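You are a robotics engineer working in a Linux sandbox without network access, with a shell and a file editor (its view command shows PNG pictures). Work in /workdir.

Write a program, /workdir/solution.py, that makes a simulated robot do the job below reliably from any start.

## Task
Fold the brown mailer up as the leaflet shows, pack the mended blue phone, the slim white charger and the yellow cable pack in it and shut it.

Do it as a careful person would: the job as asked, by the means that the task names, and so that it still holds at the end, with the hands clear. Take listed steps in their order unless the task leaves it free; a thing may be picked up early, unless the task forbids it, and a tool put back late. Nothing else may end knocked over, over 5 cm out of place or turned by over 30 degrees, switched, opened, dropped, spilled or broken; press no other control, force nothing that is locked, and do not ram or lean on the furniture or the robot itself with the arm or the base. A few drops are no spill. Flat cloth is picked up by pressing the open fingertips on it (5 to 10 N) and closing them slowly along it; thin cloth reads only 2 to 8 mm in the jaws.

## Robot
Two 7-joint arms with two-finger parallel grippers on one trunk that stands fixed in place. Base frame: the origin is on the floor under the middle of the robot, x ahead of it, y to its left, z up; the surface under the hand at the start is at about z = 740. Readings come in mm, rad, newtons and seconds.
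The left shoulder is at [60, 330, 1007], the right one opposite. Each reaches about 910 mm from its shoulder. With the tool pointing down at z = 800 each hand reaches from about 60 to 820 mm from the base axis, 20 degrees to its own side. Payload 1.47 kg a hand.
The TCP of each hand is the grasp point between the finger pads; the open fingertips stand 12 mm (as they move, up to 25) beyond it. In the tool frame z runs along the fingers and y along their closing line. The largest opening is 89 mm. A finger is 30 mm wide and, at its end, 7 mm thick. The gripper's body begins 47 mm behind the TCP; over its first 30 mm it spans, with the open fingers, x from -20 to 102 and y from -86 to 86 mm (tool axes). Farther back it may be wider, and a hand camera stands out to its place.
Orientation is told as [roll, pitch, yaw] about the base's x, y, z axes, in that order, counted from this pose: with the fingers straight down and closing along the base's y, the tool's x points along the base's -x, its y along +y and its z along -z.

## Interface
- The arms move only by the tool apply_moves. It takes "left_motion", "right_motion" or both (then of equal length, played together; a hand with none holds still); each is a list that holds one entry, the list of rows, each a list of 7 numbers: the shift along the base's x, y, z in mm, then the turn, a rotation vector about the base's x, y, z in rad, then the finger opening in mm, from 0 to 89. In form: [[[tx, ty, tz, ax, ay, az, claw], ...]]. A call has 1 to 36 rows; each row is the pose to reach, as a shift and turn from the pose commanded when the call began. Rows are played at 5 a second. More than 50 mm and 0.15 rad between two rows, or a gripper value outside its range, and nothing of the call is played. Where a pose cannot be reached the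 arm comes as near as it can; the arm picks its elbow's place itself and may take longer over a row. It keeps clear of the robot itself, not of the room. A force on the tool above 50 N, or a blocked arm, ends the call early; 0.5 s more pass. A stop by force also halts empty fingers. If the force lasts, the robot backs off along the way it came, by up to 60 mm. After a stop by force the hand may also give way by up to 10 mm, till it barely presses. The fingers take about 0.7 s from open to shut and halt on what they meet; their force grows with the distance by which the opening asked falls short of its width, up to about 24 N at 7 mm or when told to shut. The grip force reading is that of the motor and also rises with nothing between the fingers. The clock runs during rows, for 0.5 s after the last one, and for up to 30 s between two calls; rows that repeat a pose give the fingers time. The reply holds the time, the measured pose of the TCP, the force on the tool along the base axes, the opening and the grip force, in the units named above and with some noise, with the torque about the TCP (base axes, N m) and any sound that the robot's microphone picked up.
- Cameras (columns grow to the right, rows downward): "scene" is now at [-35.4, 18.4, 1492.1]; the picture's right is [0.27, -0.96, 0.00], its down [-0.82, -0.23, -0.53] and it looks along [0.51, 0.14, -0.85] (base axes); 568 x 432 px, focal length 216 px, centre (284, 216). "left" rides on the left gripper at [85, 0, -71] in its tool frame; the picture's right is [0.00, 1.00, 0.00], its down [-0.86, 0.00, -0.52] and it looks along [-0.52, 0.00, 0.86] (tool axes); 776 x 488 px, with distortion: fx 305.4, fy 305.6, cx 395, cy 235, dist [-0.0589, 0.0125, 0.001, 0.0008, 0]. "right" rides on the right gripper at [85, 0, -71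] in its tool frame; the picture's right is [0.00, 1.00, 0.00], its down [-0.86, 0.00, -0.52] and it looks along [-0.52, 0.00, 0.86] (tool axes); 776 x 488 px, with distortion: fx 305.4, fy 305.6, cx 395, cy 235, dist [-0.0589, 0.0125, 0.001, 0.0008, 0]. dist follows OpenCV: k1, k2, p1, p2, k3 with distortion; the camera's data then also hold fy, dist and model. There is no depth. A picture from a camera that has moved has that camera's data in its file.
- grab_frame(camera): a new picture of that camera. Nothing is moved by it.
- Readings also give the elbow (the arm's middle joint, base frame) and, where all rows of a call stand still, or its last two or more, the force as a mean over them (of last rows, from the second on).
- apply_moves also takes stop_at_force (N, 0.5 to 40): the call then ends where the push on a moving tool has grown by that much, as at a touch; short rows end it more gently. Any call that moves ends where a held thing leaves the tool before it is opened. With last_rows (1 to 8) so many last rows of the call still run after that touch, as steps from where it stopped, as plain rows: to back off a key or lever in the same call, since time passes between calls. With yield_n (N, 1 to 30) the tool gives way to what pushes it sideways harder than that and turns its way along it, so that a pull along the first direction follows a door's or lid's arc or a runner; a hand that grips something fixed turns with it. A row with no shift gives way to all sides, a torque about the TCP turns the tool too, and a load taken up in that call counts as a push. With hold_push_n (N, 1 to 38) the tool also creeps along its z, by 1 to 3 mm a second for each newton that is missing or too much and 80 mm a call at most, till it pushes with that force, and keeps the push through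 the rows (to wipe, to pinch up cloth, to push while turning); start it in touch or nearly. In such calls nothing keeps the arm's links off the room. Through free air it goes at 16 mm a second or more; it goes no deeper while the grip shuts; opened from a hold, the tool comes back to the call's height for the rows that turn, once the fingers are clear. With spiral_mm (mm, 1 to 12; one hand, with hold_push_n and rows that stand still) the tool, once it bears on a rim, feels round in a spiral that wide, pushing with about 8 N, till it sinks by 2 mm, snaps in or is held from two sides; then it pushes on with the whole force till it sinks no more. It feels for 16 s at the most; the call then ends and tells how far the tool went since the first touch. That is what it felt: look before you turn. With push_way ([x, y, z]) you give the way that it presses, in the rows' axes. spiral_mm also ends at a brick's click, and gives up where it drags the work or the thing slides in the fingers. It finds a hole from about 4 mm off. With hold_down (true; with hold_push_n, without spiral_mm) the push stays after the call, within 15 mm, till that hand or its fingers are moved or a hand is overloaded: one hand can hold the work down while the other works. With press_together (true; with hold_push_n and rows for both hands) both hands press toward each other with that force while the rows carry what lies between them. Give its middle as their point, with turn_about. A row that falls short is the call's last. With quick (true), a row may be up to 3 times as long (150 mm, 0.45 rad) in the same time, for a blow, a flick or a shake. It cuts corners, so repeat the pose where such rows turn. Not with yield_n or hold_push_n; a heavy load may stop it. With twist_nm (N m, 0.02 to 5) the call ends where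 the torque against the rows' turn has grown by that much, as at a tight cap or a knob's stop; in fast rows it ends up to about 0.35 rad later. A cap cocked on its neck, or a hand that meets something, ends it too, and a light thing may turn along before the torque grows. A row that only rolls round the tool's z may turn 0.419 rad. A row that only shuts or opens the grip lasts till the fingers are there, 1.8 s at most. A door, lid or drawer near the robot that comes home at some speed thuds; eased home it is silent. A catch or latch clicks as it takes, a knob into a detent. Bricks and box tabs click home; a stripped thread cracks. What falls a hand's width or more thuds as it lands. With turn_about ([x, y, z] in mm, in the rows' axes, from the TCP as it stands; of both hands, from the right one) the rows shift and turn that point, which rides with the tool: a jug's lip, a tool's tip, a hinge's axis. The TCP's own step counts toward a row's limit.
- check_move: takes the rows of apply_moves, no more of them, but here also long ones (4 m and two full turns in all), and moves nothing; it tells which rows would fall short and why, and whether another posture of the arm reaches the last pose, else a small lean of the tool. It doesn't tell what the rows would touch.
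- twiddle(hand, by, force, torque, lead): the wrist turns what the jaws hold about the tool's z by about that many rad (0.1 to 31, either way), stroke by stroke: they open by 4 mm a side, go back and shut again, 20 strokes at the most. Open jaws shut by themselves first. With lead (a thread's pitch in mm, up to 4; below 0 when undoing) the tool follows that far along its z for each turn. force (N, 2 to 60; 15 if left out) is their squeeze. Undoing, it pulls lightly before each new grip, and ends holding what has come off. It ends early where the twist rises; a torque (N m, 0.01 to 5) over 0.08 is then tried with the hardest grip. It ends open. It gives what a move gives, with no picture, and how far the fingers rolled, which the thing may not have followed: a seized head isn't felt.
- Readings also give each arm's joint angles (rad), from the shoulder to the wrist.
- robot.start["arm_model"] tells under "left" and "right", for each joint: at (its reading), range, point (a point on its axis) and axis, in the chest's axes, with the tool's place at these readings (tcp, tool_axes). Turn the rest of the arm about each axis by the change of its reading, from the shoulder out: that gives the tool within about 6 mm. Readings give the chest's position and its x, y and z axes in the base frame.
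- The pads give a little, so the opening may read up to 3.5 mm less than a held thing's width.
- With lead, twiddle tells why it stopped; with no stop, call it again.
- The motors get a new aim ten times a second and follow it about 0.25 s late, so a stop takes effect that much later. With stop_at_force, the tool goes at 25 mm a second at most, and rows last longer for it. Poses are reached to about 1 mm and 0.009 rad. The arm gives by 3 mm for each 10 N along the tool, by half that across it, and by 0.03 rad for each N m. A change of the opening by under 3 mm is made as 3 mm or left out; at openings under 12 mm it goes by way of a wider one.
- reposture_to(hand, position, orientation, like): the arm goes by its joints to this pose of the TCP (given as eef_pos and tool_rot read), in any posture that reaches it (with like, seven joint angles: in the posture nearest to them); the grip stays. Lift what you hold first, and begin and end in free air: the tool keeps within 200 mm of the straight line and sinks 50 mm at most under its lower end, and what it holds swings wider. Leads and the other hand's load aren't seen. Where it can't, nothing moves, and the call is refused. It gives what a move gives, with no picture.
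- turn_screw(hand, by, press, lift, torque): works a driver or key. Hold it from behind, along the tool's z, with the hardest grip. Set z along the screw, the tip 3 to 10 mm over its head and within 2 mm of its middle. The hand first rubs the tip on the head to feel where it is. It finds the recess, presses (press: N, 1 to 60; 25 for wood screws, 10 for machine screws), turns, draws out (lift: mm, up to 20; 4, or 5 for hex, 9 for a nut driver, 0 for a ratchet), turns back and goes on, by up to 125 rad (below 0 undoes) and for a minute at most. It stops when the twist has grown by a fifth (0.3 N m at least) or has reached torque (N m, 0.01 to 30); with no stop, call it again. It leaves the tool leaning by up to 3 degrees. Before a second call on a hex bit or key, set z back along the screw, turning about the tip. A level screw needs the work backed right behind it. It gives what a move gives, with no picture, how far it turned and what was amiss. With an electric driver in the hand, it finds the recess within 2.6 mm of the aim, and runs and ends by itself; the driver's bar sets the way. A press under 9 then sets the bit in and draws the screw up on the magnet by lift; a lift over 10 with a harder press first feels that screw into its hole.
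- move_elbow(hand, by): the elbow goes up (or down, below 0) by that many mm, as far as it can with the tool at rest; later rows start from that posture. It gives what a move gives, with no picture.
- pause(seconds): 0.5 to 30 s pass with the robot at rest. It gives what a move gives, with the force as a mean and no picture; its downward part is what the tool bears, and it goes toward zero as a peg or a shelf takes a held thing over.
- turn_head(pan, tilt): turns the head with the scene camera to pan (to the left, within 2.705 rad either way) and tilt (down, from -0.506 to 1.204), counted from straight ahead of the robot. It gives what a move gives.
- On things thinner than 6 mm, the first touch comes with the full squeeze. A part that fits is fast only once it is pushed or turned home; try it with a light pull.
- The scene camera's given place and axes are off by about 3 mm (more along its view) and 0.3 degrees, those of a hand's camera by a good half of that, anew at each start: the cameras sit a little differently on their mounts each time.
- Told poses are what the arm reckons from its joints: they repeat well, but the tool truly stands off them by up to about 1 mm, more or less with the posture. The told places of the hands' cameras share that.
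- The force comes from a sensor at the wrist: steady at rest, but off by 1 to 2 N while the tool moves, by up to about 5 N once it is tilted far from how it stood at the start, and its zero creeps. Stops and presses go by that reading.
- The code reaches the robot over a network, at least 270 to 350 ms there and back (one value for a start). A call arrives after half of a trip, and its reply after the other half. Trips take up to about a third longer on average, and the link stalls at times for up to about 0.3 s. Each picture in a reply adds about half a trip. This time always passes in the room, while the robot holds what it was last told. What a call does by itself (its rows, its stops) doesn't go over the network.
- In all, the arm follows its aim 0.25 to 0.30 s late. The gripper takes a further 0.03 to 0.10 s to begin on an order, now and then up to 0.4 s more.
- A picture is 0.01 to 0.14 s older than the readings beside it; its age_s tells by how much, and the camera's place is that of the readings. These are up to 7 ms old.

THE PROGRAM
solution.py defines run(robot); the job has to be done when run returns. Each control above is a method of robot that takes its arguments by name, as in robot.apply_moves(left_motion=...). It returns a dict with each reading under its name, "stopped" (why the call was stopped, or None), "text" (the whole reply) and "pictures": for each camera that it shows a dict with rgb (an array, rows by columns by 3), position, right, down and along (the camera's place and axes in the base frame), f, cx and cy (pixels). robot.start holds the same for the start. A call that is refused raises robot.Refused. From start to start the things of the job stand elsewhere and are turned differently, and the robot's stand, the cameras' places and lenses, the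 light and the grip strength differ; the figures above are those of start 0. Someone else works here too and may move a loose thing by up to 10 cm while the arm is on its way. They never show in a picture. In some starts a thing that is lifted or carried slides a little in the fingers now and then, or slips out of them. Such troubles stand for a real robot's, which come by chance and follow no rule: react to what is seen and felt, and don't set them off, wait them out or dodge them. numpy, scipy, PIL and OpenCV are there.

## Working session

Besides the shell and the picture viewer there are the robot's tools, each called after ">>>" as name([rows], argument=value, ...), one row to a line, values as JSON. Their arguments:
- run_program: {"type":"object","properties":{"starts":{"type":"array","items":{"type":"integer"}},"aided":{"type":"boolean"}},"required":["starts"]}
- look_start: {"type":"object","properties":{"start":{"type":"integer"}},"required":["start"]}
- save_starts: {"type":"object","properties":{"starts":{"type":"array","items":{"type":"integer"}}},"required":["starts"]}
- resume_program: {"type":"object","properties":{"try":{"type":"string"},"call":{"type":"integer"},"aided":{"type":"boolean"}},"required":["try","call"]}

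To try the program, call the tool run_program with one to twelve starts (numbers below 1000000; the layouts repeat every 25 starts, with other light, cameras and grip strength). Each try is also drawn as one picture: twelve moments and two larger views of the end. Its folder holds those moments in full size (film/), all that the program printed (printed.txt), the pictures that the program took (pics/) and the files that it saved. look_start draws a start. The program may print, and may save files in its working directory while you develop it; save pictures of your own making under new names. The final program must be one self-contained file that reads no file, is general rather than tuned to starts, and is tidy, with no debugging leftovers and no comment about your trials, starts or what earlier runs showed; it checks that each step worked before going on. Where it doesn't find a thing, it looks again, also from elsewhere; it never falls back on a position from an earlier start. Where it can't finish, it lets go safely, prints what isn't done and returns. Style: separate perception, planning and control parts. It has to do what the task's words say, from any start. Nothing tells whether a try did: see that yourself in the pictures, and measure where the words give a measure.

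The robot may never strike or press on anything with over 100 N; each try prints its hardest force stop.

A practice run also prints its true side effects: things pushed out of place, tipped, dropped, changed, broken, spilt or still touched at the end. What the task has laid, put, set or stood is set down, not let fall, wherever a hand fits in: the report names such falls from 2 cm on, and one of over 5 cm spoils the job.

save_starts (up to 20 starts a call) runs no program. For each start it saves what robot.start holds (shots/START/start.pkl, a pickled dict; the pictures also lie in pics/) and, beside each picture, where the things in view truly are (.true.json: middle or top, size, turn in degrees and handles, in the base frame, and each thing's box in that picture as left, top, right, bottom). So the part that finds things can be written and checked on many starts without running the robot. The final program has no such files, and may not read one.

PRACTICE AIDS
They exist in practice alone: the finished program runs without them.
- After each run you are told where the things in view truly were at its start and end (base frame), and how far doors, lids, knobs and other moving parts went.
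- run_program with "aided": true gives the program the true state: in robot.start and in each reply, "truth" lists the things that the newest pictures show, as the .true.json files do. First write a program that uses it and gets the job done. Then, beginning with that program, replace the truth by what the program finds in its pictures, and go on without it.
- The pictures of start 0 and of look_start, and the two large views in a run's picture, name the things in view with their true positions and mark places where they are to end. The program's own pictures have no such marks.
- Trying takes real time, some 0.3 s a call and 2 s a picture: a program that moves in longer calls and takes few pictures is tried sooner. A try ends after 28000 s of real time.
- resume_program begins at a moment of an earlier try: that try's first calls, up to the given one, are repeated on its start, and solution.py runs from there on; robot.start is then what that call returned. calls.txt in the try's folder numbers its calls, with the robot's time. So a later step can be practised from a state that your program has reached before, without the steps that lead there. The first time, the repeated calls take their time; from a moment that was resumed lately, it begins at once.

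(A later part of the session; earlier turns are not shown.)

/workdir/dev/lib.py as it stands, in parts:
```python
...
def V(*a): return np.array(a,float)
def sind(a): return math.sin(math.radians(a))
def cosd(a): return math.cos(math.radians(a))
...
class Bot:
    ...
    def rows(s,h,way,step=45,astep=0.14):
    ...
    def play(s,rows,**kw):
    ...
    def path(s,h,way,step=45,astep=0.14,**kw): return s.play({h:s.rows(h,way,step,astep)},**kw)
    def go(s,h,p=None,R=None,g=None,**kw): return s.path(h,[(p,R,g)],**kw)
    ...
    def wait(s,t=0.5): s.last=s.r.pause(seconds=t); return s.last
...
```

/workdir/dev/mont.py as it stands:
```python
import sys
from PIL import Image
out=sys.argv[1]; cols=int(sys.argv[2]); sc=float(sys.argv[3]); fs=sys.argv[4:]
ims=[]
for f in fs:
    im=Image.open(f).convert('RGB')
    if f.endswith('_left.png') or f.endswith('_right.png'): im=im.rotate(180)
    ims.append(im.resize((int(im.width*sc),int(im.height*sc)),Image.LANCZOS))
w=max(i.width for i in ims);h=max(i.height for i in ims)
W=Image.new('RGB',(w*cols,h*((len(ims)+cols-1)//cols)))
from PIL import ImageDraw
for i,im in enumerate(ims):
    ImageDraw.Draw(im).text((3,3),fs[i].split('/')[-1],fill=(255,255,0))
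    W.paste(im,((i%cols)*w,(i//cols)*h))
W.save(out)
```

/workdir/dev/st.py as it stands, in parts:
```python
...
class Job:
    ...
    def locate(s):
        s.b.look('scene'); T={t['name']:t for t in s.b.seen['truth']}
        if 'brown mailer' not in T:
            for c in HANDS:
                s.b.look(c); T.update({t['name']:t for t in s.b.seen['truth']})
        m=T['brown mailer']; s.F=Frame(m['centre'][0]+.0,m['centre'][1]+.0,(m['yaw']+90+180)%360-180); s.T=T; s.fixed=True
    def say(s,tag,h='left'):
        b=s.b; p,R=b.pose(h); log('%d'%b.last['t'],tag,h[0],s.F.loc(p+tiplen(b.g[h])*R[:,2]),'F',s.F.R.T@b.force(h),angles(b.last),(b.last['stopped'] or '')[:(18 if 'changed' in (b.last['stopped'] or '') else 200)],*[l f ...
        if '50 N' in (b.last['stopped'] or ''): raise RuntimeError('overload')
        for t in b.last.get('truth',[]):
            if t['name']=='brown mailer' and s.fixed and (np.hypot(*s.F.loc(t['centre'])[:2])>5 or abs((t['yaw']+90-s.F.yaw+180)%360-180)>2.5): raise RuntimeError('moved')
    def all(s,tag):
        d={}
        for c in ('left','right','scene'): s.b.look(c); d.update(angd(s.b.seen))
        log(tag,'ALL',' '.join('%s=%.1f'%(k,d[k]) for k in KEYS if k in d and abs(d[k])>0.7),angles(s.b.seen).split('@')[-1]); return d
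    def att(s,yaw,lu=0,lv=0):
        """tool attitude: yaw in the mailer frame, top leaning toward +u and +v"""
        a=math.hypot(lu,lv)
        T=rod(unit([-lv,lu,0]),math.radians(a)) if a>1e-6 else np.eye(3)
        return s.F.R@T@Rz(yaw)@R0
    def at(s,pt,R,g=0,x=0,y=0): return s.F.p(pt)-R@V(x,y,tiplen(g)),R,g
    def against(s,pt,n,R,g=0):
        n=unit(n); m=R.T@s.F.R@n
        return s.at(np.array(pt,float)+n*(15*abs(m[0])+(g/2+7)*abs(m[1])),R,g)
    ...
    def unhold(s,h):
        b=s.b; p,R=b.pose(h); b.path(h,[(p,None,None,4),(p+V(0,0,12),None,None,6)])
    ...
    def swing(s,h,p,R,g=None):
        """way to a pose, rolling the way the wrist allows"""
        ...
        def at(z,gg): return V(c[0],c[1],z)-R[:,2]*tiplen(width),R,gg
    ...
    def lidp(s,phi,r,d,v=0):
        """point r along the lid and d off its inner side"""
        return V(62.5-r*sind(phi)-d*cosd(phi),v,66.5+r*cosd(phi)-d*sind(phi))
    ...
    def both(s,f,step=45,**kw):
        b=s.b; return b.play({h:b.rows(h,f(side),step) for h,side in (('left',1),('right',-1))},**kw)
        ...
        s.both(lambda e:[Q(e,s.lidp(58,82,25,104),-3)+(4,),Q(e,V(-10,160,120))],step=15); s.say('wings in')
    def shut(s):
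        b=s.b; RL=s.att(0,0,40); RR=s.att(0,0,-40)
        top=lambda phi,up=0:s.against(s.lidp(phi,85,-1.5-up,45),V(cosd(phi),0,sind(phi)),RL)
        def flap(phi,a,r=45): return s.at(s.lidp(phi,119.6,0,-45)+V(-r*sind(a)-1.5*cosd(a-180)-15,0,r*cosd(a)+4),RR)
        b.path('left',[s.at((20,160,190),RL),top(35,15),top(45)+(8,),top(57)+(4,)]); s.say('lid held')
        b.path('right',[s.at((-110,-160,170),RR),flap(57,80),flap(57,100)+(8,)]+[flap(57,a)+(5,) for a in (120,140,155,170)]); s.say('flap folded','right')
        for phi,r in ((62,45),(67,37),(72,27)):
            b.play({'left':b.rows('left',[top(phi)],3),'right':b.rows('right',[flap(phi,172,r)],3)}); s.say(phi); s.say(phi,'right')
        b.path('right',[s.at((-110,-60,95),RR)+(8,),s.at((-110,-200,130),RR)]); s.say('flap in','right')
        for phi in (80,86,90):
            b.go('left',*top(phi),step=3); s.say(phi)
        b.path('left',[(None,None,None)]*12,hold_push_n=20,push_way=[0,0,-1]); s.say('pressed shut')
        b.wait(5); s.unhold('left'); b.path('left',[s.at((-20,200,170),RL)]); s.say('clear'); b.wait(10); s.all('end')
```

```bash
cd /workdir; cat > ll <<'E'
#!/bin/bash
./lg $1 ${2:-1} ${3:-330} | sed -E 's/[lr][fb]e=[0-9.]* //g; s/ [lr](ow|wt|iw)=[0-9.-]*//g; s/ [fb]w=[0-9.]*//g'
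E
chmod +x ll; ./ll 051
```

```text
563 opened l [  0.2 100.   25.7] F [-0.2 -0.3  0.2] lid=0.8 llw=0.8 rlw=1.1 @481,175,741 y-24 t0 
566 rolled l [  0.4 209.9 140.5] F [ 0.1 -0.9 -0.2] llw=0.8 rlw=1.1 @481,175,741 y-24 t0 
slim white charger [50.0, 60.0, 17.0] 172.0
578 around r [ 123.6 -253.    15.4] F [-0.1 -0.3 -0.1] lid=0.8 llw=0.8 rlw=1.1 @481,175,741 y-24 t0 
580 gripped r [ 123.5 -253.     9.5] F [-0.2 -0.1  0.1] lid=0.8 llw=0.8 rlw=1.1 @481,175,741 y-24 t0 
50.0
587 over r [ -0.4 -27.2   9.9] F [-0.3  0.3 -0.6] lid=0.8 @481,175,741 y-24 t0 
589 down r [ -0.2 -26.8   6.7] F [-0.1  0.1  0. ] lid=0.8 @481,175,741 y-24 t0 stopped in row 7 (
590 let go r [ -0.2 -26.9   9.7] F [-0.3 -0.3 -0.4] lid=0.8 @481,175,741 y-24 t0 
593 packed r [ -25.4 -200.6  116.4] F [-0.4 -0.2  0. ] lid=0.8 llw=0.8 rlw=1.1 @481,175,741 y-24 t0 
yellow cable pack [90.0, 40.0, 16.0] 82.0
598 around r [  41.3 -277.8   14.8] F [-0.3  0.2  0. ] llw=0.8 rlw=1.1 @481,175,741 y-24 t0 
599 gripped r [  41.2 -277.8   10.9] F [-0.4 -0.2  2. ] llw=0.8 rlw=1.1 @481,175,741 y-24 t0 
39.6
607 over r [ 4.7 36.9 11.9] F [-0.2  0.1 -0.2] lid=0.8 llw=0.8 @481,175,741 y-24 t0 
609 down r [ 3.6 37.   8.3] F [-0.2 -0.1  0.2] lid=0.8 llw=0.8 @481,175,741 y-24 t0 stopped in row 6 (
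610 let go r [ 3.6 37.   9.7] F [-0.1 -0.2  0. ] lid=0.8 llw=0.8 @481,175,741 y-24 t0 
614 packed r [ -21.3 -201.   116. ] F [ 0.   0.4 -0.2] lid=0.8 llw=0.8 rlw=1.1 @481,175,741 y-24 t0 
mended blue phone [54.0, 120.0, 16.0] 172.0
618 around r [ 215.1 -225.8   16.4] F [-0.2  0.1 -0.2] llw=0.8 rlw=1.1 @481,175,741 y-24 t0 
620 gripped r [ 214.7 -225.8    9.1] F [-0.2  0.  -0.2] llw=0.8 rlw=1.1 @481,175,741 y-24 t0 
54.1
626 over r [-11.3   0.6  26.4] F [-0.8  0.2 -1.1] lid=-1.2 @482,175,741 y-24 t0 
628 down r [-11.6   0.7  23.2] F [-0.6  0.2  0.4] lid=-1.2 @482,175,741 y-24 t0 stopped in row 8 (
630 let go r [-11.6   0.6  26.9] F [ 0.2  0.3 -0.2] @484,174,741 y-24 t0 
633 packed r [ -37.2 -199.5  116.4] F [-0.6  0.1  0. ] lid=-1.5 llw=0.8 rlw=1.1 @484,174,741 y-24 t0 
packed ALL lid=-1.5 llw=0.8 rlw=1.1 484,174,741 y-24 t0
654 touch r [ 64.7  -3.5 244.9] F [-0.6 -0.1  0.2] lid=-1.5 llw=0.8 rlw=1.1 @484,174,741 y-24 t0 stopped in row 16 
655 bias r [ 59.8  -2.4 245. ] F [-0.1 -2.5  7.9] llw=0.8 rlw=1.1 @484,174,741 y-24 t0 
657 bias r [ 48.4  -1.5 244.4] F [-0.4 -4.1 11.8] lid=3.3 llw=0.8 rlw=1.1 @485,174,741 y-24 t0 
659 bias r [ 36.1  -1.4 243.5] F [-1.2 -4.9 14.7] lid=6.6 llw=0.8 rlw=1.1 tf=1.0 @485,174,741 y-24 t0 
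661 35 r [ 50.4  -1.  244.7] F [-0.8 -4.1  8.3] lid=2.2 llw=0.8 rlw=1.1 tf=1.0 @485,174,742 y-23 t0 
663 55 r [ 34.2  -0.9 242.8] F [-2.2 -7.1 20.4] lid=7.2 llw=0.8 rlw=1.1 tf=1.4 @485,174,742 y-23 t0 
665 75 r [ 21.9   0.7 211.4] F [-1.7 -1.4  4.2] lid=-0.9 llw=0.8 rlw=1.1 tf=70.4 @486,174,746 y-23 t4 
667 95 r [ 17.1   0.7 191.6] F [-1.4 -1.   3. ] lid=-0.9 llw=0.8 rlw=1.1 tf=90.9 @486,174,746 y-23 t4 
671 flap r [   0.5 -149.5  269.8] F [-0.4  0.1 -0.3] lid=1.5 llw=0.8 rlw=1.1 tf=45.5 @486,174,741 y-23 t0 
flap ALL lid=1.5 llw=0.8 rlw=1.1 tf=45.5 486,174,741 y-23 t0
688 at wings l [ 73.8 157.1 134.9] F [-1.3 -0.5  0.8] llw=0.8 rlw=1.1 @486,174,741 y-23 t0 
690 12 l [ 53.9 150.5 134.1] F [-0.7  5.2 -0.3] llw=5.6 rlw=6.8 @485,175,742 y-23 t0 
690 12 r [  55.9 -149.3  134.3] F [ 2.1 -1.8 -0.3] llw=5.6 rlw=6.8 @485,175,742 y-23 t0 
692 25 l [ 42.9 149.4 134.1] F [-1.1  7.9 -0.9] llw=15.3 rlw=18.3 @484,176,742 y-23 t0 
692 25 r [  44.7 -146.9  133.9] F [ 0.9 -4.9  1.1] llw=15.3 rlw=18.3 @484,176,742 y-23 t0 
694 40 l [ 31.9 137.5 134.1] F [-1.1  1.8 -0.7] llw=47.3 rlw=36.5 @493,177,741 y-25 t0 
694 40 r [  32.1 -136.3  134.1] F [1.6 0.7 0.2] llw=47.3 rlw=36.5 @493,177,741 y-25 t0 
696 55 l [ 23.4 124.5 133.7] F [-1.2  1.   0. ] llw=64.9 rlw=50.8 @494,177,741 y-26 t0 
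696 55 r [  23.3 -126.6  133.9] F [1.  1.2 0.3] llw=64.9 rlw=50.8 @494,177,741 y-26 t0 
697 70 l [ 17.1 113.7 133.4] F [-1.6  0.6  0. ] llw=78.6 rlw=64.5 @494,178,741 y-25 t0 
697 70 r [  16.7 -113.7  133.7] F [ 1.9  2.5 -0.5] llw=78.6 rlw=64.5 @494,178,741 y-25 t0 
701 90 l [ 34.5  92.5 142. ] F [-0.8  1.5 -1. ] lid=-3.9 llw=97.2 rlw=92.1 tf=45.4 @503,170,742 y-24 t0 
701 90 r [ 35.2 -92.3 142.1] F [ 1.4  2.4 -1. ] lid=-3.9 llw=97.2 rlw=92.1 tf=45.4 @503,170,742 y-24 t0 
702 15 l [ 17.   92.6 134.1] F [-0.7  1.   0.1] llw=97.2 rlw=91.3 @502,170,742 y-25 t0 
702 15 r [ 17.1 -92.8 133.9] F [ 2.2  2.9 -0.3] llw=97.2 rlw=91.3 @502,170,742 y-25 t0 
704 30 l [ -0.5  91.2 119.3] F [-1.1 -0.3  0.2] llw=55.6 rlw=90.0 @501,171,741 y-25 t0 
704 30 r [ -0.2 -92.4 119.9] F [ 1.9  3.5 -0.1] llw=55.6 rlw=90.0 @501,171,741 y-25 t0 
707 45 l [-12.6  92.8 101.9] F [-1.1 -0.6  0.2] llw=53.9 rlw=50.7 @501,172,741 y-25 t0 
707 45 r [-13.3 -91.6 101.3] F [ 1.7  4.2 -0.4] llw=53.9 rlw=50.7 @501,172,741 y-25 t0 
708 58 l [-20.6  92.9  83. ] F [-1.2 -0.2  0.2] llw=53.9 rlw=50.7 @501,172,741 y-25 t0 
708 58 r [-19.9 -92.3  83.7] F [ 1.8  3.9 -0.2] llw=53.9 rlw=50.7 @501,172,741 y-25 t0 
711 wings in l [ -9.5 165.2 114.3] F [-1.  -0.5  0.1] llw=53.9 rlw=50.7 @501,172,741 y-25 t0 
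wings ALL lid=1.2 llw=53.9 rlw=50.7 tf=45.3 501,172,741 y-25 t0
717 lid held l [ -1.3  45.9 124.8] F [-0.7 -0.4  0.4] lid=1.4 llw=53.9 rlw=50.5 tf=45.1 @495,119,741 y-33 t0 
724 flap folded r [-61.7 -44.   91.7] F [1.  3.6 0. ] lid=1.4 llw=53.9 rlw=50.5 tf=45.1 @495,119,741 y-33 t0 
726 62 l [ -6.6  45.1 117. ] F [-0.8 -0.7  0.2] lid=1.4 llw=53.9 rlw=50.5 tf=45.1 @495,119,741 y-33 t0 
726 62 r [-65.6 -44.8  82. ] F [ 1.7  3.4 -0.5] lid=1.4 llw=53.9 rlw=50.5 tf=45.1 @495,119,741 y-33 t0 
727 67 l [-11.5  44.4 109.2] F [-0.8 -0.7  0.5] lid=1.4 llw=53.9 rlw=50.5 tf=45.1 @495,119,741 y-33 t0 
727 67 r [-68.7 -44.4  80.6] F [ 1.2  3.6 -0.3] lid=1.4 llw=53.9 rlw=50.5 tf=45.1 @495,119,741 y-33 t0 
729 72 l [-14.5  45.2 103.4] F [-0.9 -0.5  0.1] lid=1.4 llw=53.9 rlw=50.5 tf=45.1 @495,119,741 y-33 t0 
729 72 r [-71.3 -44.4  81. ] F [1.3 3.3 0. ] lid=1.4 llw=53.9 rlw=50.5 tf=45.1 @495,119,741 y-33 t0 
731 flap in r [-109.9 -200.1  130. ] F [ 1.3  3.3 -0.4] lid=1.4 llw=53.9 rlw=50.5 tf=45.1 @495,119,741 y-33 t0 
733 80 l [-19.4  45.1  89.5] F [-0.6 -0.7  0.6] lid=1.4 llw=53.9 rlw=50.5 tf=45.1 @495,119,741 y-33 t0 
735 86 l [-21.5  44.7  80.2] F [-0.8 -1.1  0.3] lid=1.4 llw=53.9 rlw=50.5 tf=45.1 @495,119,741 y-33 t0 
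736 90 l [-22.   45.2  73.3] F [-0.8 -0.8  0.3] lid=1.4 llw=53.9 rlw=50.5 tf=45.1 @495,119,741 y-33 t0 
740 pressed shut l [-21.4  45.   69.1] F [-6.7 -1.4 20.8] lid=1.4 llw=53.9 rlw=50.5 tf=45.1 @495,119,741 y-33 t0 
750 clear l [-20.2 199.5 170.2] F [-0.8 -0.6  0.2] lid=1.4 llw=53.9 rlw=50.5 tf=45.1 @496,119,741 y-33 t0 
end ALL lid=1.4 llw=53.9 rlw=50.5 tf=45.1 496,119,741 y-33 t0
```

```bash
cd /workdir; cat >> dev/st.py <<'E'
    def wings_in(s):
        b=s.b; Q=s.wing_pose
        b.play({h:b.rows(h,s.swing(h,*Q(side,V(50,175,160)))) for h,side in (('left',1),('right',-1))})
        s.both(lambda e:[Q(e,s.lidp(1,82,30*sind(a)-15,93.5+30*cosd(a)),-3)+(st,) for a,st in ((35,15),(50,4),(65,4),(80,4))]); s.say(80); s.say(80,'right')
        s.both(lambda e:[Q(e,s.lidp(1,82,15,87),-3)],step=3); s.say(90); s.say(90,'right')
        for seq in ((7,15),(22,30),(38,45),(52,60)):
            s.both(lambda e:[Q(e,s.lidp(phi,82,15,87),-3) for phi in seq],step=4); s.say(seq[-1]); s.say(seq[-1],'right')
        s.both(lambda e:[Q(e,s.lidp(60,82,15,104),-3)+(4,),Q(e,V(-10,160,130))],step=15); s.say('wings in')
E
cat > dev/x.py <<'E'
def run(robot):
    s=Job(robot); b=s.b; b.g={'left':0,'right':0}; s.fixed=False
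    s.wings_in(); d=s.all('wings'); s.locate(); s.fixed=False
    if d['lid']>35: s.shut()
E
./mk; grep -n '71[0-3]\.' runs/051_start0/calls.txt
```

```text
279:279 711.6 s apply_moves
280:280 712.0 s grab_frame
281:281 712.4 s grab_frame
282:282 712.9 s grab_frame
283:283 713.4 s grab_frame
```

>>> resume_program(try="051_start0", call=279, aided=true)

```text
start 0: the program ran to its end; ended at 733 s after 13 calls; force stops 0; side effects: none; picture: runs/052_start0/film.png
truly, at the start (base frame, mm): brown mailer middle [423.0, 274.0, 741.0], turned -108.0 degrees; mended blue phone middle [585.0, -119.0, 754.0], turned 172.0 degrees; brown mailer inside top [427.0, 273.0, 743.0], turned -108.0 degrees; slim white charger middle [491.0, -106.0, 754.0], turned 172.0 degrees; yellow cable pack middle [406.0, -95.0, 754.0], turned 82.0 degrees; small job board middle [486.0, -106.0, 759.0], turned 82.0 degrees; brown mailer back wall middle [513.0, 246.0, 741.0], turned to -0.0 degrees (shut 90.0, open 0.0); brown mailer lid middle [601.0, 218.0, 741.0], turned to -0.0 degrees (shut 90.0, open 0.0); brown mailer right back ear middle [474.0, 125.0, 741.0], turned to 0.0 degrees (shut 90.0, open 0.0); brown mailer left back ear middle [550.0, 368.0, 741.0], turned to 0.0 degrees (shut 90.0, open 0.0); brown mailer right outer wall middle [383.0, 144.0, 741.0], turned to 0.0 degrees (shut 90.0, open 0.0); brown mailer left outer wall middle [464.0, 404.0, 741.0], turned to 0.0 degrees (shut 90.0, open 0.0); brown mailer front wall middle [334.0, 302.0, 741.0], turned to 0.0 degrees (shut 90.0, open 0.0); brown mailer right inner wall middle [361.0, 77.0, 741.0], turned to 0.0 degrees (shut 90.0, open 0.0); brown mailer right lid wing middle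 [567.0, 107.0, 741.0], turned to 0.0 degrees (shut 90.0, open 0.0); brown mailer left lid wing middle [637.0, 329.0, 741.0], turned to 0.0 degrees (shut 90.0, open 0.0)
truly, at the end (base frame, mm): brown mailer middle [497.0, 174.0, 741.0], turned -115.0 degrees; mended blue phone middle [487.0, 176.0, 768.0], turned 156.0 degrees; brown mailer inside top [501.0, 173.0, 743.0], turned -115.0 degrees; slim white charger middle [484.0, 150.0, 751.0], turned -115.0 degrees; yellow cable pack middle [515.0, 206.0, 751.0], turned 154.0 degrees; brown mailer left lid wing middle [560.0, 256.0, 859.0], turned to 68.8 degrees (shut 90.0, open 0.0); brown mailer right lid wing middle [475.0, 74.0, 859.0], turned to 69.3 degrees (shut 90.0, open 0.0); brown mailer left wall top middle [540.0, 265.0, 807.0], turned to 82.1 degrees (shut 90.0, open 0.0); brown mailer right wall top middle [455.0, 83.0, 807.0], turned to 81.7 degrees (shut 90.0, open 0.0); brown mailer left outer wall middle [541.0, 268.0, 774.0], turned to 89.6 degrees (shut 90.0, open 0.0); brown mailer right outer wall middle [454.0, 80.0, 774.0], turned to 89.6 degrees (shut 90.0, open 0.0); brown mailer left inner wall middle [538.0, 262.0, 775.0], turned to 97.2 degrees (shut 90.0, open 0.0); brown mailer right inner wall middle [457.0, 87.0, 775.0], turned to 97.6 degrees (shut 90.0, open 0.0); brown mailer left back ear middle [570.0, 251.0, 772.0], turned to 89.6 degrees (shut 90.0, open 0.0); brown mailer right back ear middle [485.0, 69.0, 772.0], turned to 89.6 degrees (shut 90.0, open 0.0); small job board middle [486.0, -106.0, 759.0], turned 82.0 degrees
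truly, parts that move: brown mailer back wall turns from 90 (shut) to 0 (open) degrees: -0 at the start, -0 to 89.9 on the way, 89.1 at the end; brown mailer lid turns from 90 (shut) to 0 (open) degrees: -0 at the start, -3.9 to 35.2 on the way, 14.7 at the end; brown mailer right back ear turns from 90 (shut) to 0 (open) degrees: 0 at the start, 0 to 89.6 on the way, 89.6 at the end; brown mailer left back ear turns from 90 (shut) to 0 (open) degrees: 0 at the start, 0 to 89.6 on the way, 89.6 at the end; brown mailer right outer wall turns from 90 (shut) to 0 (open) degrees: 0 at the start, 0 to 89.6 on the way, 89.6 at the end; brown mailer left outer wall turns from 90 (shut) to 0 (open) degrees: 0 at the start, 0 to 89.7 on the way, 89.6 at the end; brown mailer front wall turns from 90 (shut) to 0 (open) degrees: 0 at the start, 0 to 89.4 on the way, 89.4 at the end; brown mailer right inner wall turns from 90 (shut) to 0 (open) degrees: 0 at the start, 0 to 97.6 on the way, 97.6 at the end
```

```bash
cd /workdir; ./ll 052
```

```text
717 80 l [ 45.1 104.  143.9] F [-1.1  1.1 -0.5] lid=1.9 llw=75.0 rlw=75.3 tf=45.3 @501,172,742 y-25 t0 
717 80 r [  46.5 -103.5  143.3] F [ 2.   2.7 -0.2] lid=1.9 llw=75.0 rlw=75.3 tf=45.3 @501,172,742 y-25 t0 
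719 90 l [ 45.8  95.7 143.3] F [-1.5  6.1 -0.2] lid=1.4 llw=94.4 rlw=94.1 tf=45.3 @502,173,741 y-25 t0 
719 90 r [ 47.3 -94.3 143.5] F [ 1.6 -2.3  1.2] lid=1.4 llw=94.4 rlw=94.1 tf=45.3 @502,173,741 y-25 t0 
721 15 l [ 27.4  95.2 137.5] F [-0.6  5.5  2.4] lid=11.9 llw=94.5 rlw=94.9 tf=45.3 @500,173,741 y-25 t0 
721 15 r [ 29.3 -94.7 137.3] F [ 2.7 -2.5  1.5] lid=11.9 llw=94.5 rlw=94.9 tf=45.3 @500,173,741 y-25 t0 
723 30 l [  9.2  95.4 125.9] F [0.2 4.8 2. ] lid=22.8 llw=94.8 rlw=94.9 tf=45.3 @498,174,741 y-25 t0 
723 30 r [ 10.5 -94.1 126.5] F [ 2.5 -2.6  1.8] lid=22.8 llw=94.8 rlw=94.9 tf=45.3 @498,174,741 y-25 t0 
725 45 l [ -5.9  94.5 110.1] F [-0.6  4.8  2.4] lid=35.2 llw=96.8 rlw=96.2 tf=45.3 @498,174,741 y-25 t0 
725 45 r [ -4.5 -93.7 110.4] F [ 1.8 -1.3  1.4] lid=35.2 llw=96.8 rlw=96.2 tf=45.3 @498,174,741 y-25 t0 
728 60 l [-15.3  90.5  88.7] F [-1.8  0.8  1.1] lid=26.4 llw=98.2 rlw=95.3 tf=45.1 @497,174,741 y-25 t0 
728 60 r [-16.  -91.6  89.8] F [1.9 2.9 0.5] lid=26.4 llw=98.2 rlw=95.3 tf=45.1 @497,174,741 y-25 t0 
731 wings in l [ -9.8 163.7 124.6] F [-1.  -0.5  0.6] lid=14.7 llw=68.8 rlw=69.3 @497,174,741 y-25 t0 
wings ALL lid=14.7 llw=68.8 rlw=69.3 497,174,741 y-25 t0
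```

```bash
cd /workdir; ls runs/052_start0/pics | tail -6; python3 dev/mont.py /tmp/m.png 2 1 $(ls runs/052_start0/pics/*left.png | tail -1) $(ls runs/052_start0/pics/*right.png | tail -1)  $(ls runs/052_start0/pics/*scene.png | tail -1)
```

```text
343_right.json
343_right.png
344_scene.json
344_scene.png
345_scene.json
345_scene.png
```

View /tmp/m.png

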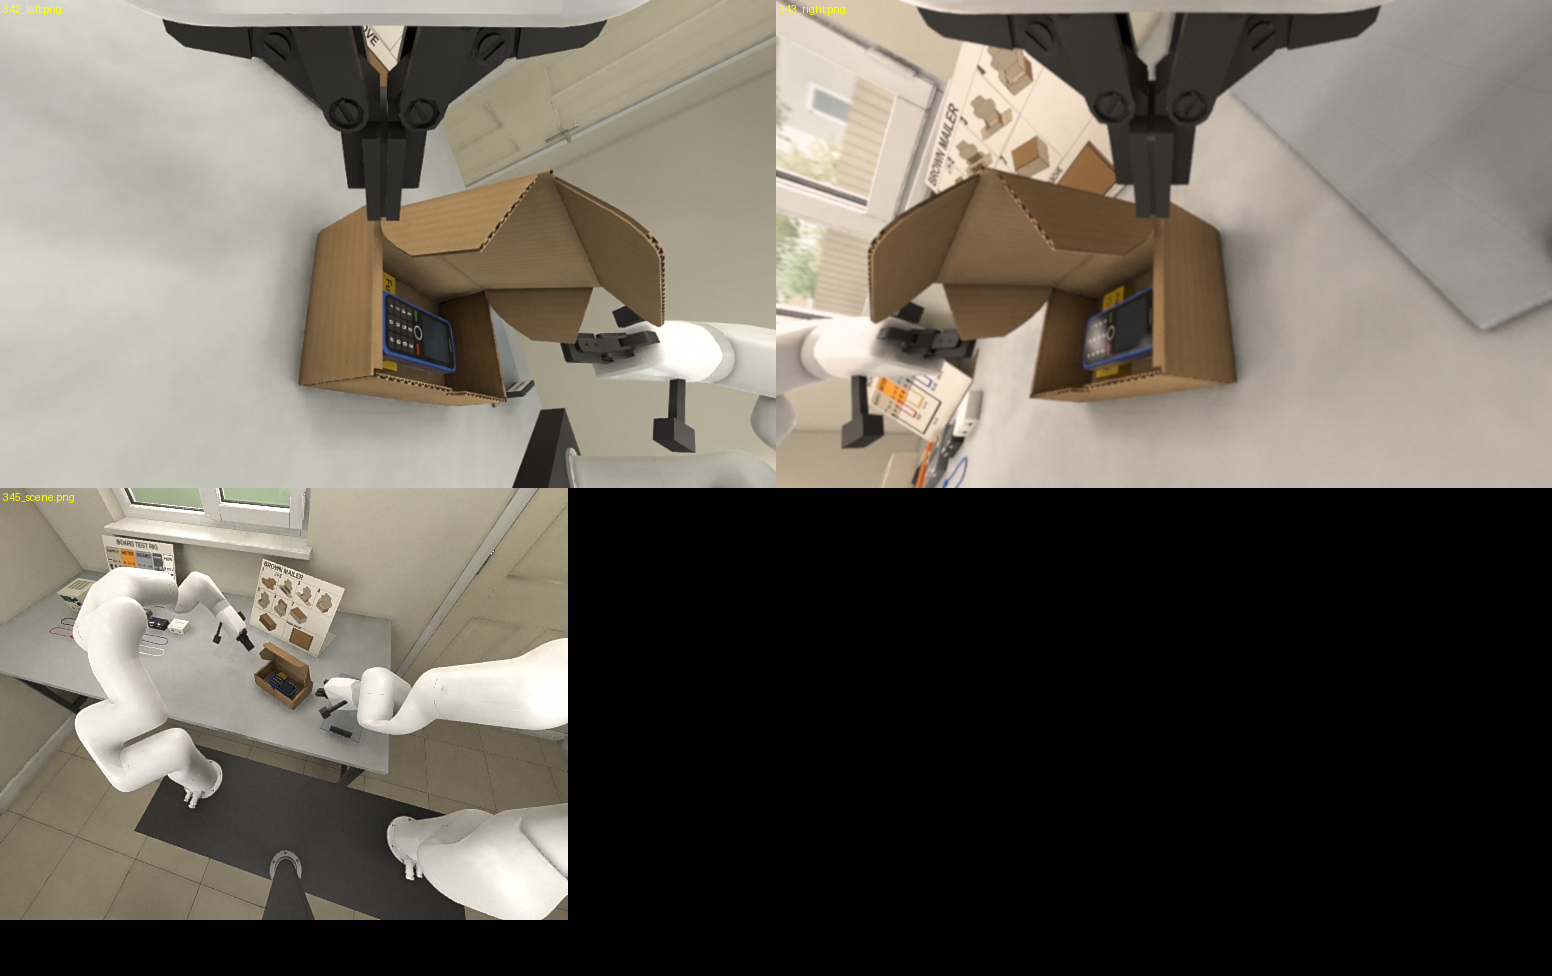

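```bash
cd /workdir; python3 - <<'E'
s=open('dev/st.py').read()
s=s.replace("""b.path('left',[s.at((20,160,190),RL),top(35,15),top(45)+(8,),top(57)+(4,)]); s.say('lid held')""",
"""b.path('left',[s.at((60,180,190),RL),s.at((100,160,180),RL),top(0,12)]); s.say('behind')
        for seq in ((8,16),(22,28),(35,42),(50,57)):
            b.path('left',[top(a) for a in seq],step=4); s.say(seq[-1])""")
s=s.replace("top=lambda phi,up=0:s.against(s.lidp(phi,85,-1.5-up,45),V(cosd(phi),0,sind(phi)),RL)","top=lambda phi,up=0:s.against(s.lidp(phi,100,-1.5-up,45),V(cosd(phi),0,sind(phi)),RL)")
open('dev/st.py','w').write(s)
E
cat > dev/x.py <<'E'
def run(robot):
    s=Job(robot); b=s.b; b.g={'left':0,'right':0}; s.fixed=False
    s.shut()
E
./mk; tail -6 runs/052_start0/calls.txt
```

```text
287 728.3 s apply_moves
288 731.3 s apply_moves
289 731.6 s grab_frame
290 732.1 s grab_frame
291 732.6 s grab_frame
292 733.1 s grab_frame
```

>>> resume_program(try="052_start0", call=288, aided=true)

```text
start 0: the program ran to its end; ended at 792 s after 22 calls; force stops 0; side effects: none; picture: runs/053_start0/film.png
truly, at the start (base frame, mm): brown mailer middle [423.0, 274.0, 741.0], turned -108.0 degrees; mended blue phone middle [585.0, -119.0, 754.0], turned 172.0 degrees; brown mailer inside top [427.0, 273.0, 743.0], turned -108.0 degrees; slim white charger middle [491.0, -106.0, 754.0], turned 172.0 degrees; yellow cable pack middle [406.0, -95.0, 754.0], turned 82.0 degrees; small job board middle [486.0, -106.0, 759.0], turned 82.0 degrees; brown mailer back wall middle [513.0, 246.0, 741.0], turned to -0.0 degrees (shut 90.0, open 0.0); brown mailer lid middle [601.0, 218.0, 741.0], turned to -0.0 degrees (shut 90.0, open 0.0); brown mailer right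 back ear middle [474.0, 125.0, 741.0], turned to 0.0 degrees (shut 90.0, open 0.0); brown mailer left back ear middle [550.0, 368.0, 741.0], turned to 0.0 degrees (shut 90.0, open 0.0); brown mailer right outer wall middle [383.0, 144.0, 741.0], turned to 0.0 degrees (shut 90.0, open 0.0); brown mailer left outer wall middle [464.0, 404.0, 741.0], turned to 0.0 degrees (shut 90.0, open 0.0); brown mailer front wall middle [334.0, 302.0, 741.0], turned to 0.0 degrees (shut 90.0, open 0.0); brown mailer right inner wall middle [361.0, 77.0, 741.0], turned to 0.0 degrees (shut 90.0, open 0.0); brown mailer right lid wing middle [567.0, 107.0, 741.0], turned to 0.0 degrees (shut 90.0, open 0.0); brown mailer left lid wing middle [637.0, 329.0, 741.0], turned to 0.0 degrees (shut 90.0, open 0.0)
truly, at the end (base frame, mm): brown mailer middle [409.0, 192.0, 741.0], turned -80.0 degrees; mended blue phone middle [407.0, 183.0, 768.0], turned -170.0 degrees; brown mailer inside top [413.0, 192.0, 743.0], turned -80.0 degrees; yellow cable pack middle [408.0, 227.0, 751.0], turned -171.0 degrees; brown mailer right front ear middle [393.0, 87.0, 773.0], turned to 89.5 degrees (shut 90.0, open 0.0); brown mailer right wall top middle [427.0, 93.0, 807.0], turned to 81.8 degrees (shut 90.0, open 0.0); brown mailer right lid wing middle [452.0, 93.0, 860.0], turned to 59.1 degrees (shut 90.0, open 0.0); brown mailer right outer wall middle [427.0, 90.0, 774.0], turned to 89.6 degrees (shut 90.0, open 0.0); brown mailer right inner wall middle [426.0, 97.0, 775.0], turned to 97.5 degrees (shut 90.0, open 0.0); brown mailer left lid wing middle [415.0, 300.0, 860.0], turned to 55.5 degrees (shut 90.0, open 0.0); brown mailer front wall middle [348.0, 181.0, 774.0], turned to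 89.5 degrees (shut 90.0, open 0.0); brown mailer tuck flap middle [414.0, 193.0, 937.0], turned to 44.2 degrees (shut 90.0, open 0.0); brown mailer lid middle [453.0, 200.0, 865.0], turned to 13.7 degrees (shut 90.0, open 0.0); brown mailer left wall top middle [391.0, 290.0, 807.0], turned to 82.2 degrees (shut 90.0, open 0.0); brown mailer left outer wall middle [390.0, 294.0, 774.0], turned to 89.6 degrees (shut 90.0, open 0.0); brown mailer left inner wall middle [392.0, 287.0, 775.0], turned to 97.2 degrees (shut 90.0, open 0.0)
truly, parts that move: brown mailer back wall turns from 90 (shut) to 0 (open) degrees: -0 at the start, -0 to 91.2 on the way, 91 at the end; brown mailer lid turns from 90 (shut) to 0 (open) degrees: -0 at the start, -0 to 35.2 on the way, 13.7 at the end; brown mailer right back ear turns from 90 (shut) to 0 (open) degrees: 0 at the start, 0 to 0 on the way, 0 at the end; brown mailer left back ear turns from 90 (shut) to 0 (open) degrees: 0 at the start, 0 to 0 on the way, 0 at the end; brown mailer right outer wall turns from 90 (shut) to 0 (open) degrees: 0 at the start, 0 to 89.6 on the way, 89.6 at the end; brown mailer left outer wall turns from 90 (shut) to 0 (open) degrees: 0 at the start, 0 to 89.6 on the way, 89.6 at the end; brown mailer front wall turns from 90 (shut) to 0 (open) degrees: 0 at the start, 0 to 89.5 on the way, 89.5 at the end; brown mailer right inner wall turns from 90 (shut) to 0 (open) degrees: 0 at the start, 0 to 97.6 on the way, 97.5 at the end
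```

```bash
cd /workdir; ./ll 053
```

```text
735 behind l [ 91.6  45.9 167.4] F [-0.8 -0.6  0. ] lid=14.7 llw=68.8 rlw=69.3 tf=45.1 @497,174,741 y-25 t0 
738 16 l [ 51.4  45.2 167.8] F [-0.8 -0.9  0.2] lid=14.7 llw=68.8 rlw=69.3 tf=45.1 @497,174,741 y-25 t0 
740 28 l [ 30.4  45.8 163. ] F [-0.2 -0.5  0.9] lid=14.8 llw=68.1 rlw=68.6 tf=45.1 @485,182,741 y-19 t0 
742 42 l [  7.1  45.3 151.5] F [ 0.5 -0.6  1.2] lid=14.7 llw=67.4 rlw=68.0 tf=45.1 @465,188,741 y-10 t0 
745 57 l [-14.9  45.5 132.1] F [-0.1  0.   0.3] lid=14.4 llw=66.7 rlw=67.3 tf=45.1 @444,192,741 y-2 t0 
753 flap folded r [-62.3 -44.3  91.5] F [ 1.2  3.  -0.3] lid=13.7 llw=65.0 rlw=65.6 tf=44.6 @444,192,741 y-1 t0 
755 62 l [-20.6  45.  124. ] F [-0.5 -0.1  0.3] lid=13.9 llw=64.4 rlw=65.0 tf=44.2 @437,193,741 y1 t0 
755 62 r [-65.3 -44.2  82.7] F [ 1.3  3.2 -0.6] lid=13.9 llw=64.4 rlw=65.0 tf=44.2 @437,193,741 y1 t0 
756 67 l [-25.4  44.8 115.9] F [-0.3 -0.1  0.8] lid=13.8 llw=63.2 rlw=64.7 tf=44.2 @432,193,741 y3 t0 
756 67 r [-68.5 -44.5  81.3] F [ 1.1  3.1 -0.2] lid=13.8 llw=63.2 rlw=64.7 tf=44.2 @432,193,741 y3 t0 
758 72 l [-30.   45.  107.4] F [-0.6 -0.3  0.3] lid=13.7 llw=62.0 rlw=64.5 tf=44.2 @427,193,741 y5 t0 
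758 72 r [-71.4 -44.2  81.2] F [ 1.2  3.2 -0.2] lid=13.7 llw=62.0 rlw=64.5 tf=44.2 @427,193,741 y5 t0 
761 flap in r [-110.3 -199.9  130.3] F [ 1.   3.7 -0.1] lid=13.7 llw=56.1 rlw=63.6 tf=44.2 @426,193,741 y5 t0 
763 80 l [-35.   45.   92.1] F [-0.5 -0.1  0.7] lid=13.8 llw=55.7 rlw=62.1 tf=44.2 @420,193,741 y7 t0 
764 86 l [-37.5  44.8  80.2] F [-0.3 -0.   0.5] lid=13.8 llw=55.6 rlw=61.1 tf=44.2 @415,193,741 y8 t0 
766 90 l [-38.4  44.8  72.5] F [-0.  -0.1  0.3] lid=13.8 llw=55.5 rlw=60.4 tf=44.2 @413,193,741 y9 t0 
769 pressed shut l [-37.9  44.8   7.1] F [-1.  -0.4  0.3] lid=13.7 llw=55.5 rlw=59.4 @410,192,741 y10 t0 
779 clear l [-20.3 198.8 170.3] F [-1.1 -0.2  0. ] lid=13.7 llw=55.5 rlw=59.1 tf=44.2 @409,192,741 y10 t0 
end ALL lid=13.7 llw=55.5 rlw=59.1 tf=44.2 409,192,741 y10 t0
```

```bash
cd /workdir; python3 - <<'E'
s=open('dev/st.py').read()
a=s.index("    def shut(s):"); e=s.index("    def wings_in(")
s=s[:a]+'''    def shut(s,phi0):
        b=s.b; RL=s.att(0,0,40); RR=s.att(0,0,-45)
        top=lambda phi,up=0:s.against(s.lidp(phi,95,-1.5-up,8),V(cosd(phi),0,sind(phi)),RL)
        def flap(phi,a,r=45): return s.at(s.lidp(phi,119.6,0,-8)+V(-r*sind(a)+1.5*cosd(a)-15,0,r*cosd(a)+5),RR)
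        b.path('left',[s.at((10,160,190),RL),top(phi0,30),top(phi0,5)+(8,),top(58)+(3,)]); s.say('lid held')
        b.path('right',[s.at((-110,-160,170),RR),flap(58,80),flap(58,100)+(8,)]+[flap(58,a)+(5,) for a in (120,140)]); s.say('flap half','right')
        b.path('right',[flap(58,a)+(4,) for a in (155,172)]); s.say('flap folded','right')
        for phi,r in ((63,44),(68,35),(73,25)):
            b.play({'left':b.rows('left',[top(phi)],3),'right':b.rows('right',[flap(phi,174,r)],3)}); s.say(phi); s.say(phi,'right')
        b.path('right',[s.at((-110,-30,95),RR)+(8,),s.at((-110,-200,130),RR)]); s.say('flap in','right')
        for phi in (80,86,90):
            b.go('left',*top(phi),step=3); s.say(phi)
        b.path('left',[(None,None,None)]*12,hold_push_n=20,push_way=[0,0,-1]); s.say('pressed shut')
        b.wait(5); s.unhold('left'); b.path('left',[s.at((-20,200,170),RL)]); s.say('clear'); b.wait(20); s.all('end')
'''+s[e:]
a=s.index("        s.both(lambda e:[Q(e,s.lidp(1,82,30*sind(a)-15")
s=s[:a]+'''        s.both(lambda e:[Q(e,s.lidp(1,88,24*sind(a)-15,93.5+24*cosd(a)-max(0,a-50)*0.1),-3)+(st,) for a,st in ((25,15),(50,4),(65,4),(80,4))]); s.say(80); s.say(80,'right')
        s.both(lambda e:[Q(e,s.lidp(1,88,9,80),-3)],step=3); s.say(90); s.say(90,'right')
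        for seq in ((7,15),(22,30),(38,45),(52,60)):
            s.both(lambda e:[Q(e,s.lidp(phi,88,9,80),-3) for phi in seq],step=4); s.say(seq[-1]); s.say(seq[-1],'right')
        s.both(lambda e:[Q(e,s.lidp(60,88,9,104),-3)+(4,),Q(e,V(-10,160,130))],step=15); s.say('wings in')
'''
open('dev/st.py','w').write(s)
E
cat > dev/x.py <<'E'
def run(robot):
    s=Job(robot); b=s.b; b.g={'left':0,'right':0}; s.fixed=False
    s.wings_in(); d=s.all('wings'); s.locate(); s.fixed=False
    if d['lid']>35: s.shut(min(d['lid'],58))
E
./mk
```

```text
(no output)
```

>>> resume_program(try="051_start0", call=279, aided=true)

```text
start 0: the program ran to its end; ended at 733 s after 13 calls; force stops 0; side effects: none; picture: runs/054_start0/film.png
truly, at the start (base frame, mm): brown mailer middle [423.0, 274.0, 741.0], turned -108.0 degrees; mended blue phone middle [585.0, -119.0, 754.0], turned 172.0 degrees; brown mailer inside top [427.0, 273.0, 743.0], turned -108.0 degrees; slim white charger middle [491.0, -106.0, 754.0], turned 172.0 degrees; yellow cable pack middle [406.0, -95.0, 754.0], turned 82.0 degrees; small job board middle [486.0, -106.0, 759.0], turned 82.0 degrees; brown mailer back wall middle [513.0, 246.0, 741.0], turned to -0.0 degrees (shut 90.0, open 0.0); brown mailer lid middle [601.0, 218.0, 741.0], turned to -0.0 degrees (shut 90.0, open 0.0); brown mailer right back ear middle [474.0, 125.0, 741.0], turned to 0.0 degrees (shut 90.0, open 0.0); brown mailer left back ear middle [550.0, 368.0, 741.0], turned to 0.0 degrees (shut 90.0, open 0.0); brown mailer right outer wall middle [383.0, 144.0, 741.0], turned to 0.0 degrees (shut 90.0, open 0.0); brown mailer left outer wall middle [464.0, 404.0, 741.0], turned to 0.0 degrees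 (shut 90.0, open 0.0); brown mailer front wall middle [334.0, 302.0, 741.0], turned to 0.0 degrees (shut 90.0, open 0.0); brown mailer right inner wall middle [361.0, 77.0, 741.0], turned to 0.0 degrees (shut 90.0, open 0.0); brown mailer right lid wing middle [567.0, 107.0, 741.0], turned to 0.0 degrees (shut 90.0, open 0.0); brown mailer left lid wing middle [637.0, 329.0, 741.0], turned to 0.0 degrees (shut 90.0, open 0.0)
truly, at the end (base frame, mm): brown mailer middle [497.0, 163.0, 741.0], turned -112.0 degrees; mended blue phone middle [486.0, 165.0, 768.0], turned 158.0 degrees; brown mailer inside top [501.0, 161.0, 743.0], turned -112.0 degrees; slim white charger middle [486.0, 138.0, 751.0], turned -112.0 degrees; yellow cable pack middle [514.0, 196.0, 751.0], turned 158.0 degrees; brown mailer right lid wing middle [478.0, 66.0, 856.0], turned to 78.2 degrees (shut 90.0, open 0.0); brown mailer left lid wing middle [549.0, 247.0, 856.0], turned to 78.1 degrees (shut 90.0, open 0.0); brown mailer right wall top middle [460.0, 70.0, 807.0], turned to 81.8 degrees (shut 90.0, open 0.0); brown mailer left wall top middle [534.0, 256.0, 807.0], turned to 82.2 degrees (shut 90.0, open 0.0); brown mailer right outer wall middle [459.0, 67.0, 774.0], turned to 89.6 degrees (shut 90.0, open 0.0); brown mailer right inner wall middle [462.0, 73.0, 775.0], turned to 97.5 degrees (shut 90.0, open 0.0); brown mailer left outer wall middle [535.0, 259.0, 774.0], turned to 89.6 degrees (shut 90.0, open 0.0); brown mailer right back ear middle [491.0, 58.0, 772.0], turned to 89.6 degrees (shut 90.0, open 0.0); brown mailer left inner wall middle [532.0, 253.0, 775.0], turned to 97.1 degrees (shut 90.0, open 0.0); brown mailer tuck flap middle [492.0, 165.0, 932.0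], turned to 45.1 degrees (shut 90.0, open 0.0); brown mailer lid middle [534.0, 148.0, 863.0], turned to 18.2 degrees (shut 90.0, open 0.0)
truly, parts that move: brown mailer back wall turns from 90 (shut) to 0 (open) degrees: -0 at the start, -0 to -0 on the way, -0 at the end; brown mailer lid turns from 90 (shut) to 0 (open) degrees: -0 at the start, -0 to 39.7 on the way, 18.2 at the end; brown mailer right back ear turns from 90 (shut) to 0 (open) degrees: 0 at the start, 0 to 89.6 on the way, 89.6 at the end; brown mailer left back ear turns from 90 (shut) to 0 (open) degrees: 0 at the start, 0 to 0 on the way, 0 at the end; brown mailer right outer wall turns from 90 (shut) to 0 (open) degrees: 0 at the start, 0 to 89.6 on the way, 89.6 at the end; brown mailer left outer wall turns from 90 (shut) to 0 (open) degrees: 0 at the start, 0 to 89.6 on the way, 89.6 at the end; brown mailer front wall turns from 90 (shut) to 0 (open) degrees: 0 at the start, 0 to 0 on the way, 0 at the end; brown mailer right inner wall turns from 90 (shut) to 0 (open) degrees: 0 at the start, 0 to 97.6 on the way, 97.5 at the end
```

```bash
cd /workdir; ./ll 054
```

```text
717 80 l [ 51.8  99.8 149.4] F [-1.3  2.   0. ] lid=1.3 llw=82.0 rlw=80.9 tf=45.3 @501,172,741 y-25 t0 
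717 80 r [  52. -100.  149.] F [ 2.   2.  -0.1] lid=1.3 llw=82.0 rlw=80.9 tf=45.3 @501,172,741 y-25 t0 
718 90 l [ 51.2  97.4 149.8] F [-0.7 16.2 -1. ] lid=1.2 llw=96.1 rlw=97.6 tf=45.3 @502,173,741 y-24 t0 
718 90 r [ 55.2 -92.8 148.9] F [  0.2 -13.7   3.4] lid=1.2 llw=96.1 rlw=97.6 tf=45.3 @502,173,741 y-24 t0 
721 15 l [ 31.2  97.1 146.5] F [-1.1 15.9  3.8] lid=11.0 llw=95.1 rlw=98.2 tf=45.3 @501,173,741 y-23 t0 
721 15 r [ 36.7 -93.2 145.1] F [  3.4 -12.5   4.8] lid=11.0 llw=95.1 rlw=98.2 tf=45.3 @501,173,741 y-23 t0 
723 30 l [ 10.8  96.7 136.8] F [-4.1 13.7  6. ] lid=24.5 llw=94.5 rlw=103.7 tf=45.3 @501,173,741 y-23 t0 
723 30 r [ 15.6 -93.2 134.8] F [  2.  -15.    6.5] lid=24.5 llw=94.5 rlw=103.7 tf=45.3 @501,173,741 y-23 t0 
725 45 l [ -6.7  96.4 120.8] F [-3.6 15.1  4.7] lid=39.7 llw=94.7 rlw=107.9 tf=45.3 @501,173,742 y-23 t0 
725 45 r [ -3.7 -92.7 117.8] F [ -0.1 -14.4   5.5] lid=39.7 llw=94.7 rlw=107.9 tf=45.3 @501,173,742 y-23 t0 
727 60 l [-18.7  84.6  97.7] F [-1.2  0.7  1.3] lid=27.1 llw=91.5 rlw=116.9 tf=45.1 @497,163,741 y-22 t0 
727 60 r [-18.2 -84.6  97.3] F [1.1 2.7 0. ] lid=27.1 llw=91.5 rlw=116.9 tf=45.1 @497,163,741 y-22 t0 
731 wings in l [-10.6 164.7 124.9] F [-0.9 -1.  -0.2] lid=18.2 llw=78.1 rlw=78.2 tf=45.1 @497,163,741 y-22 t0 
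wings ALL lid=18.2 llw=78.1 rlw=78.2 tf=45.1 497,163,741 y-22 t0
```

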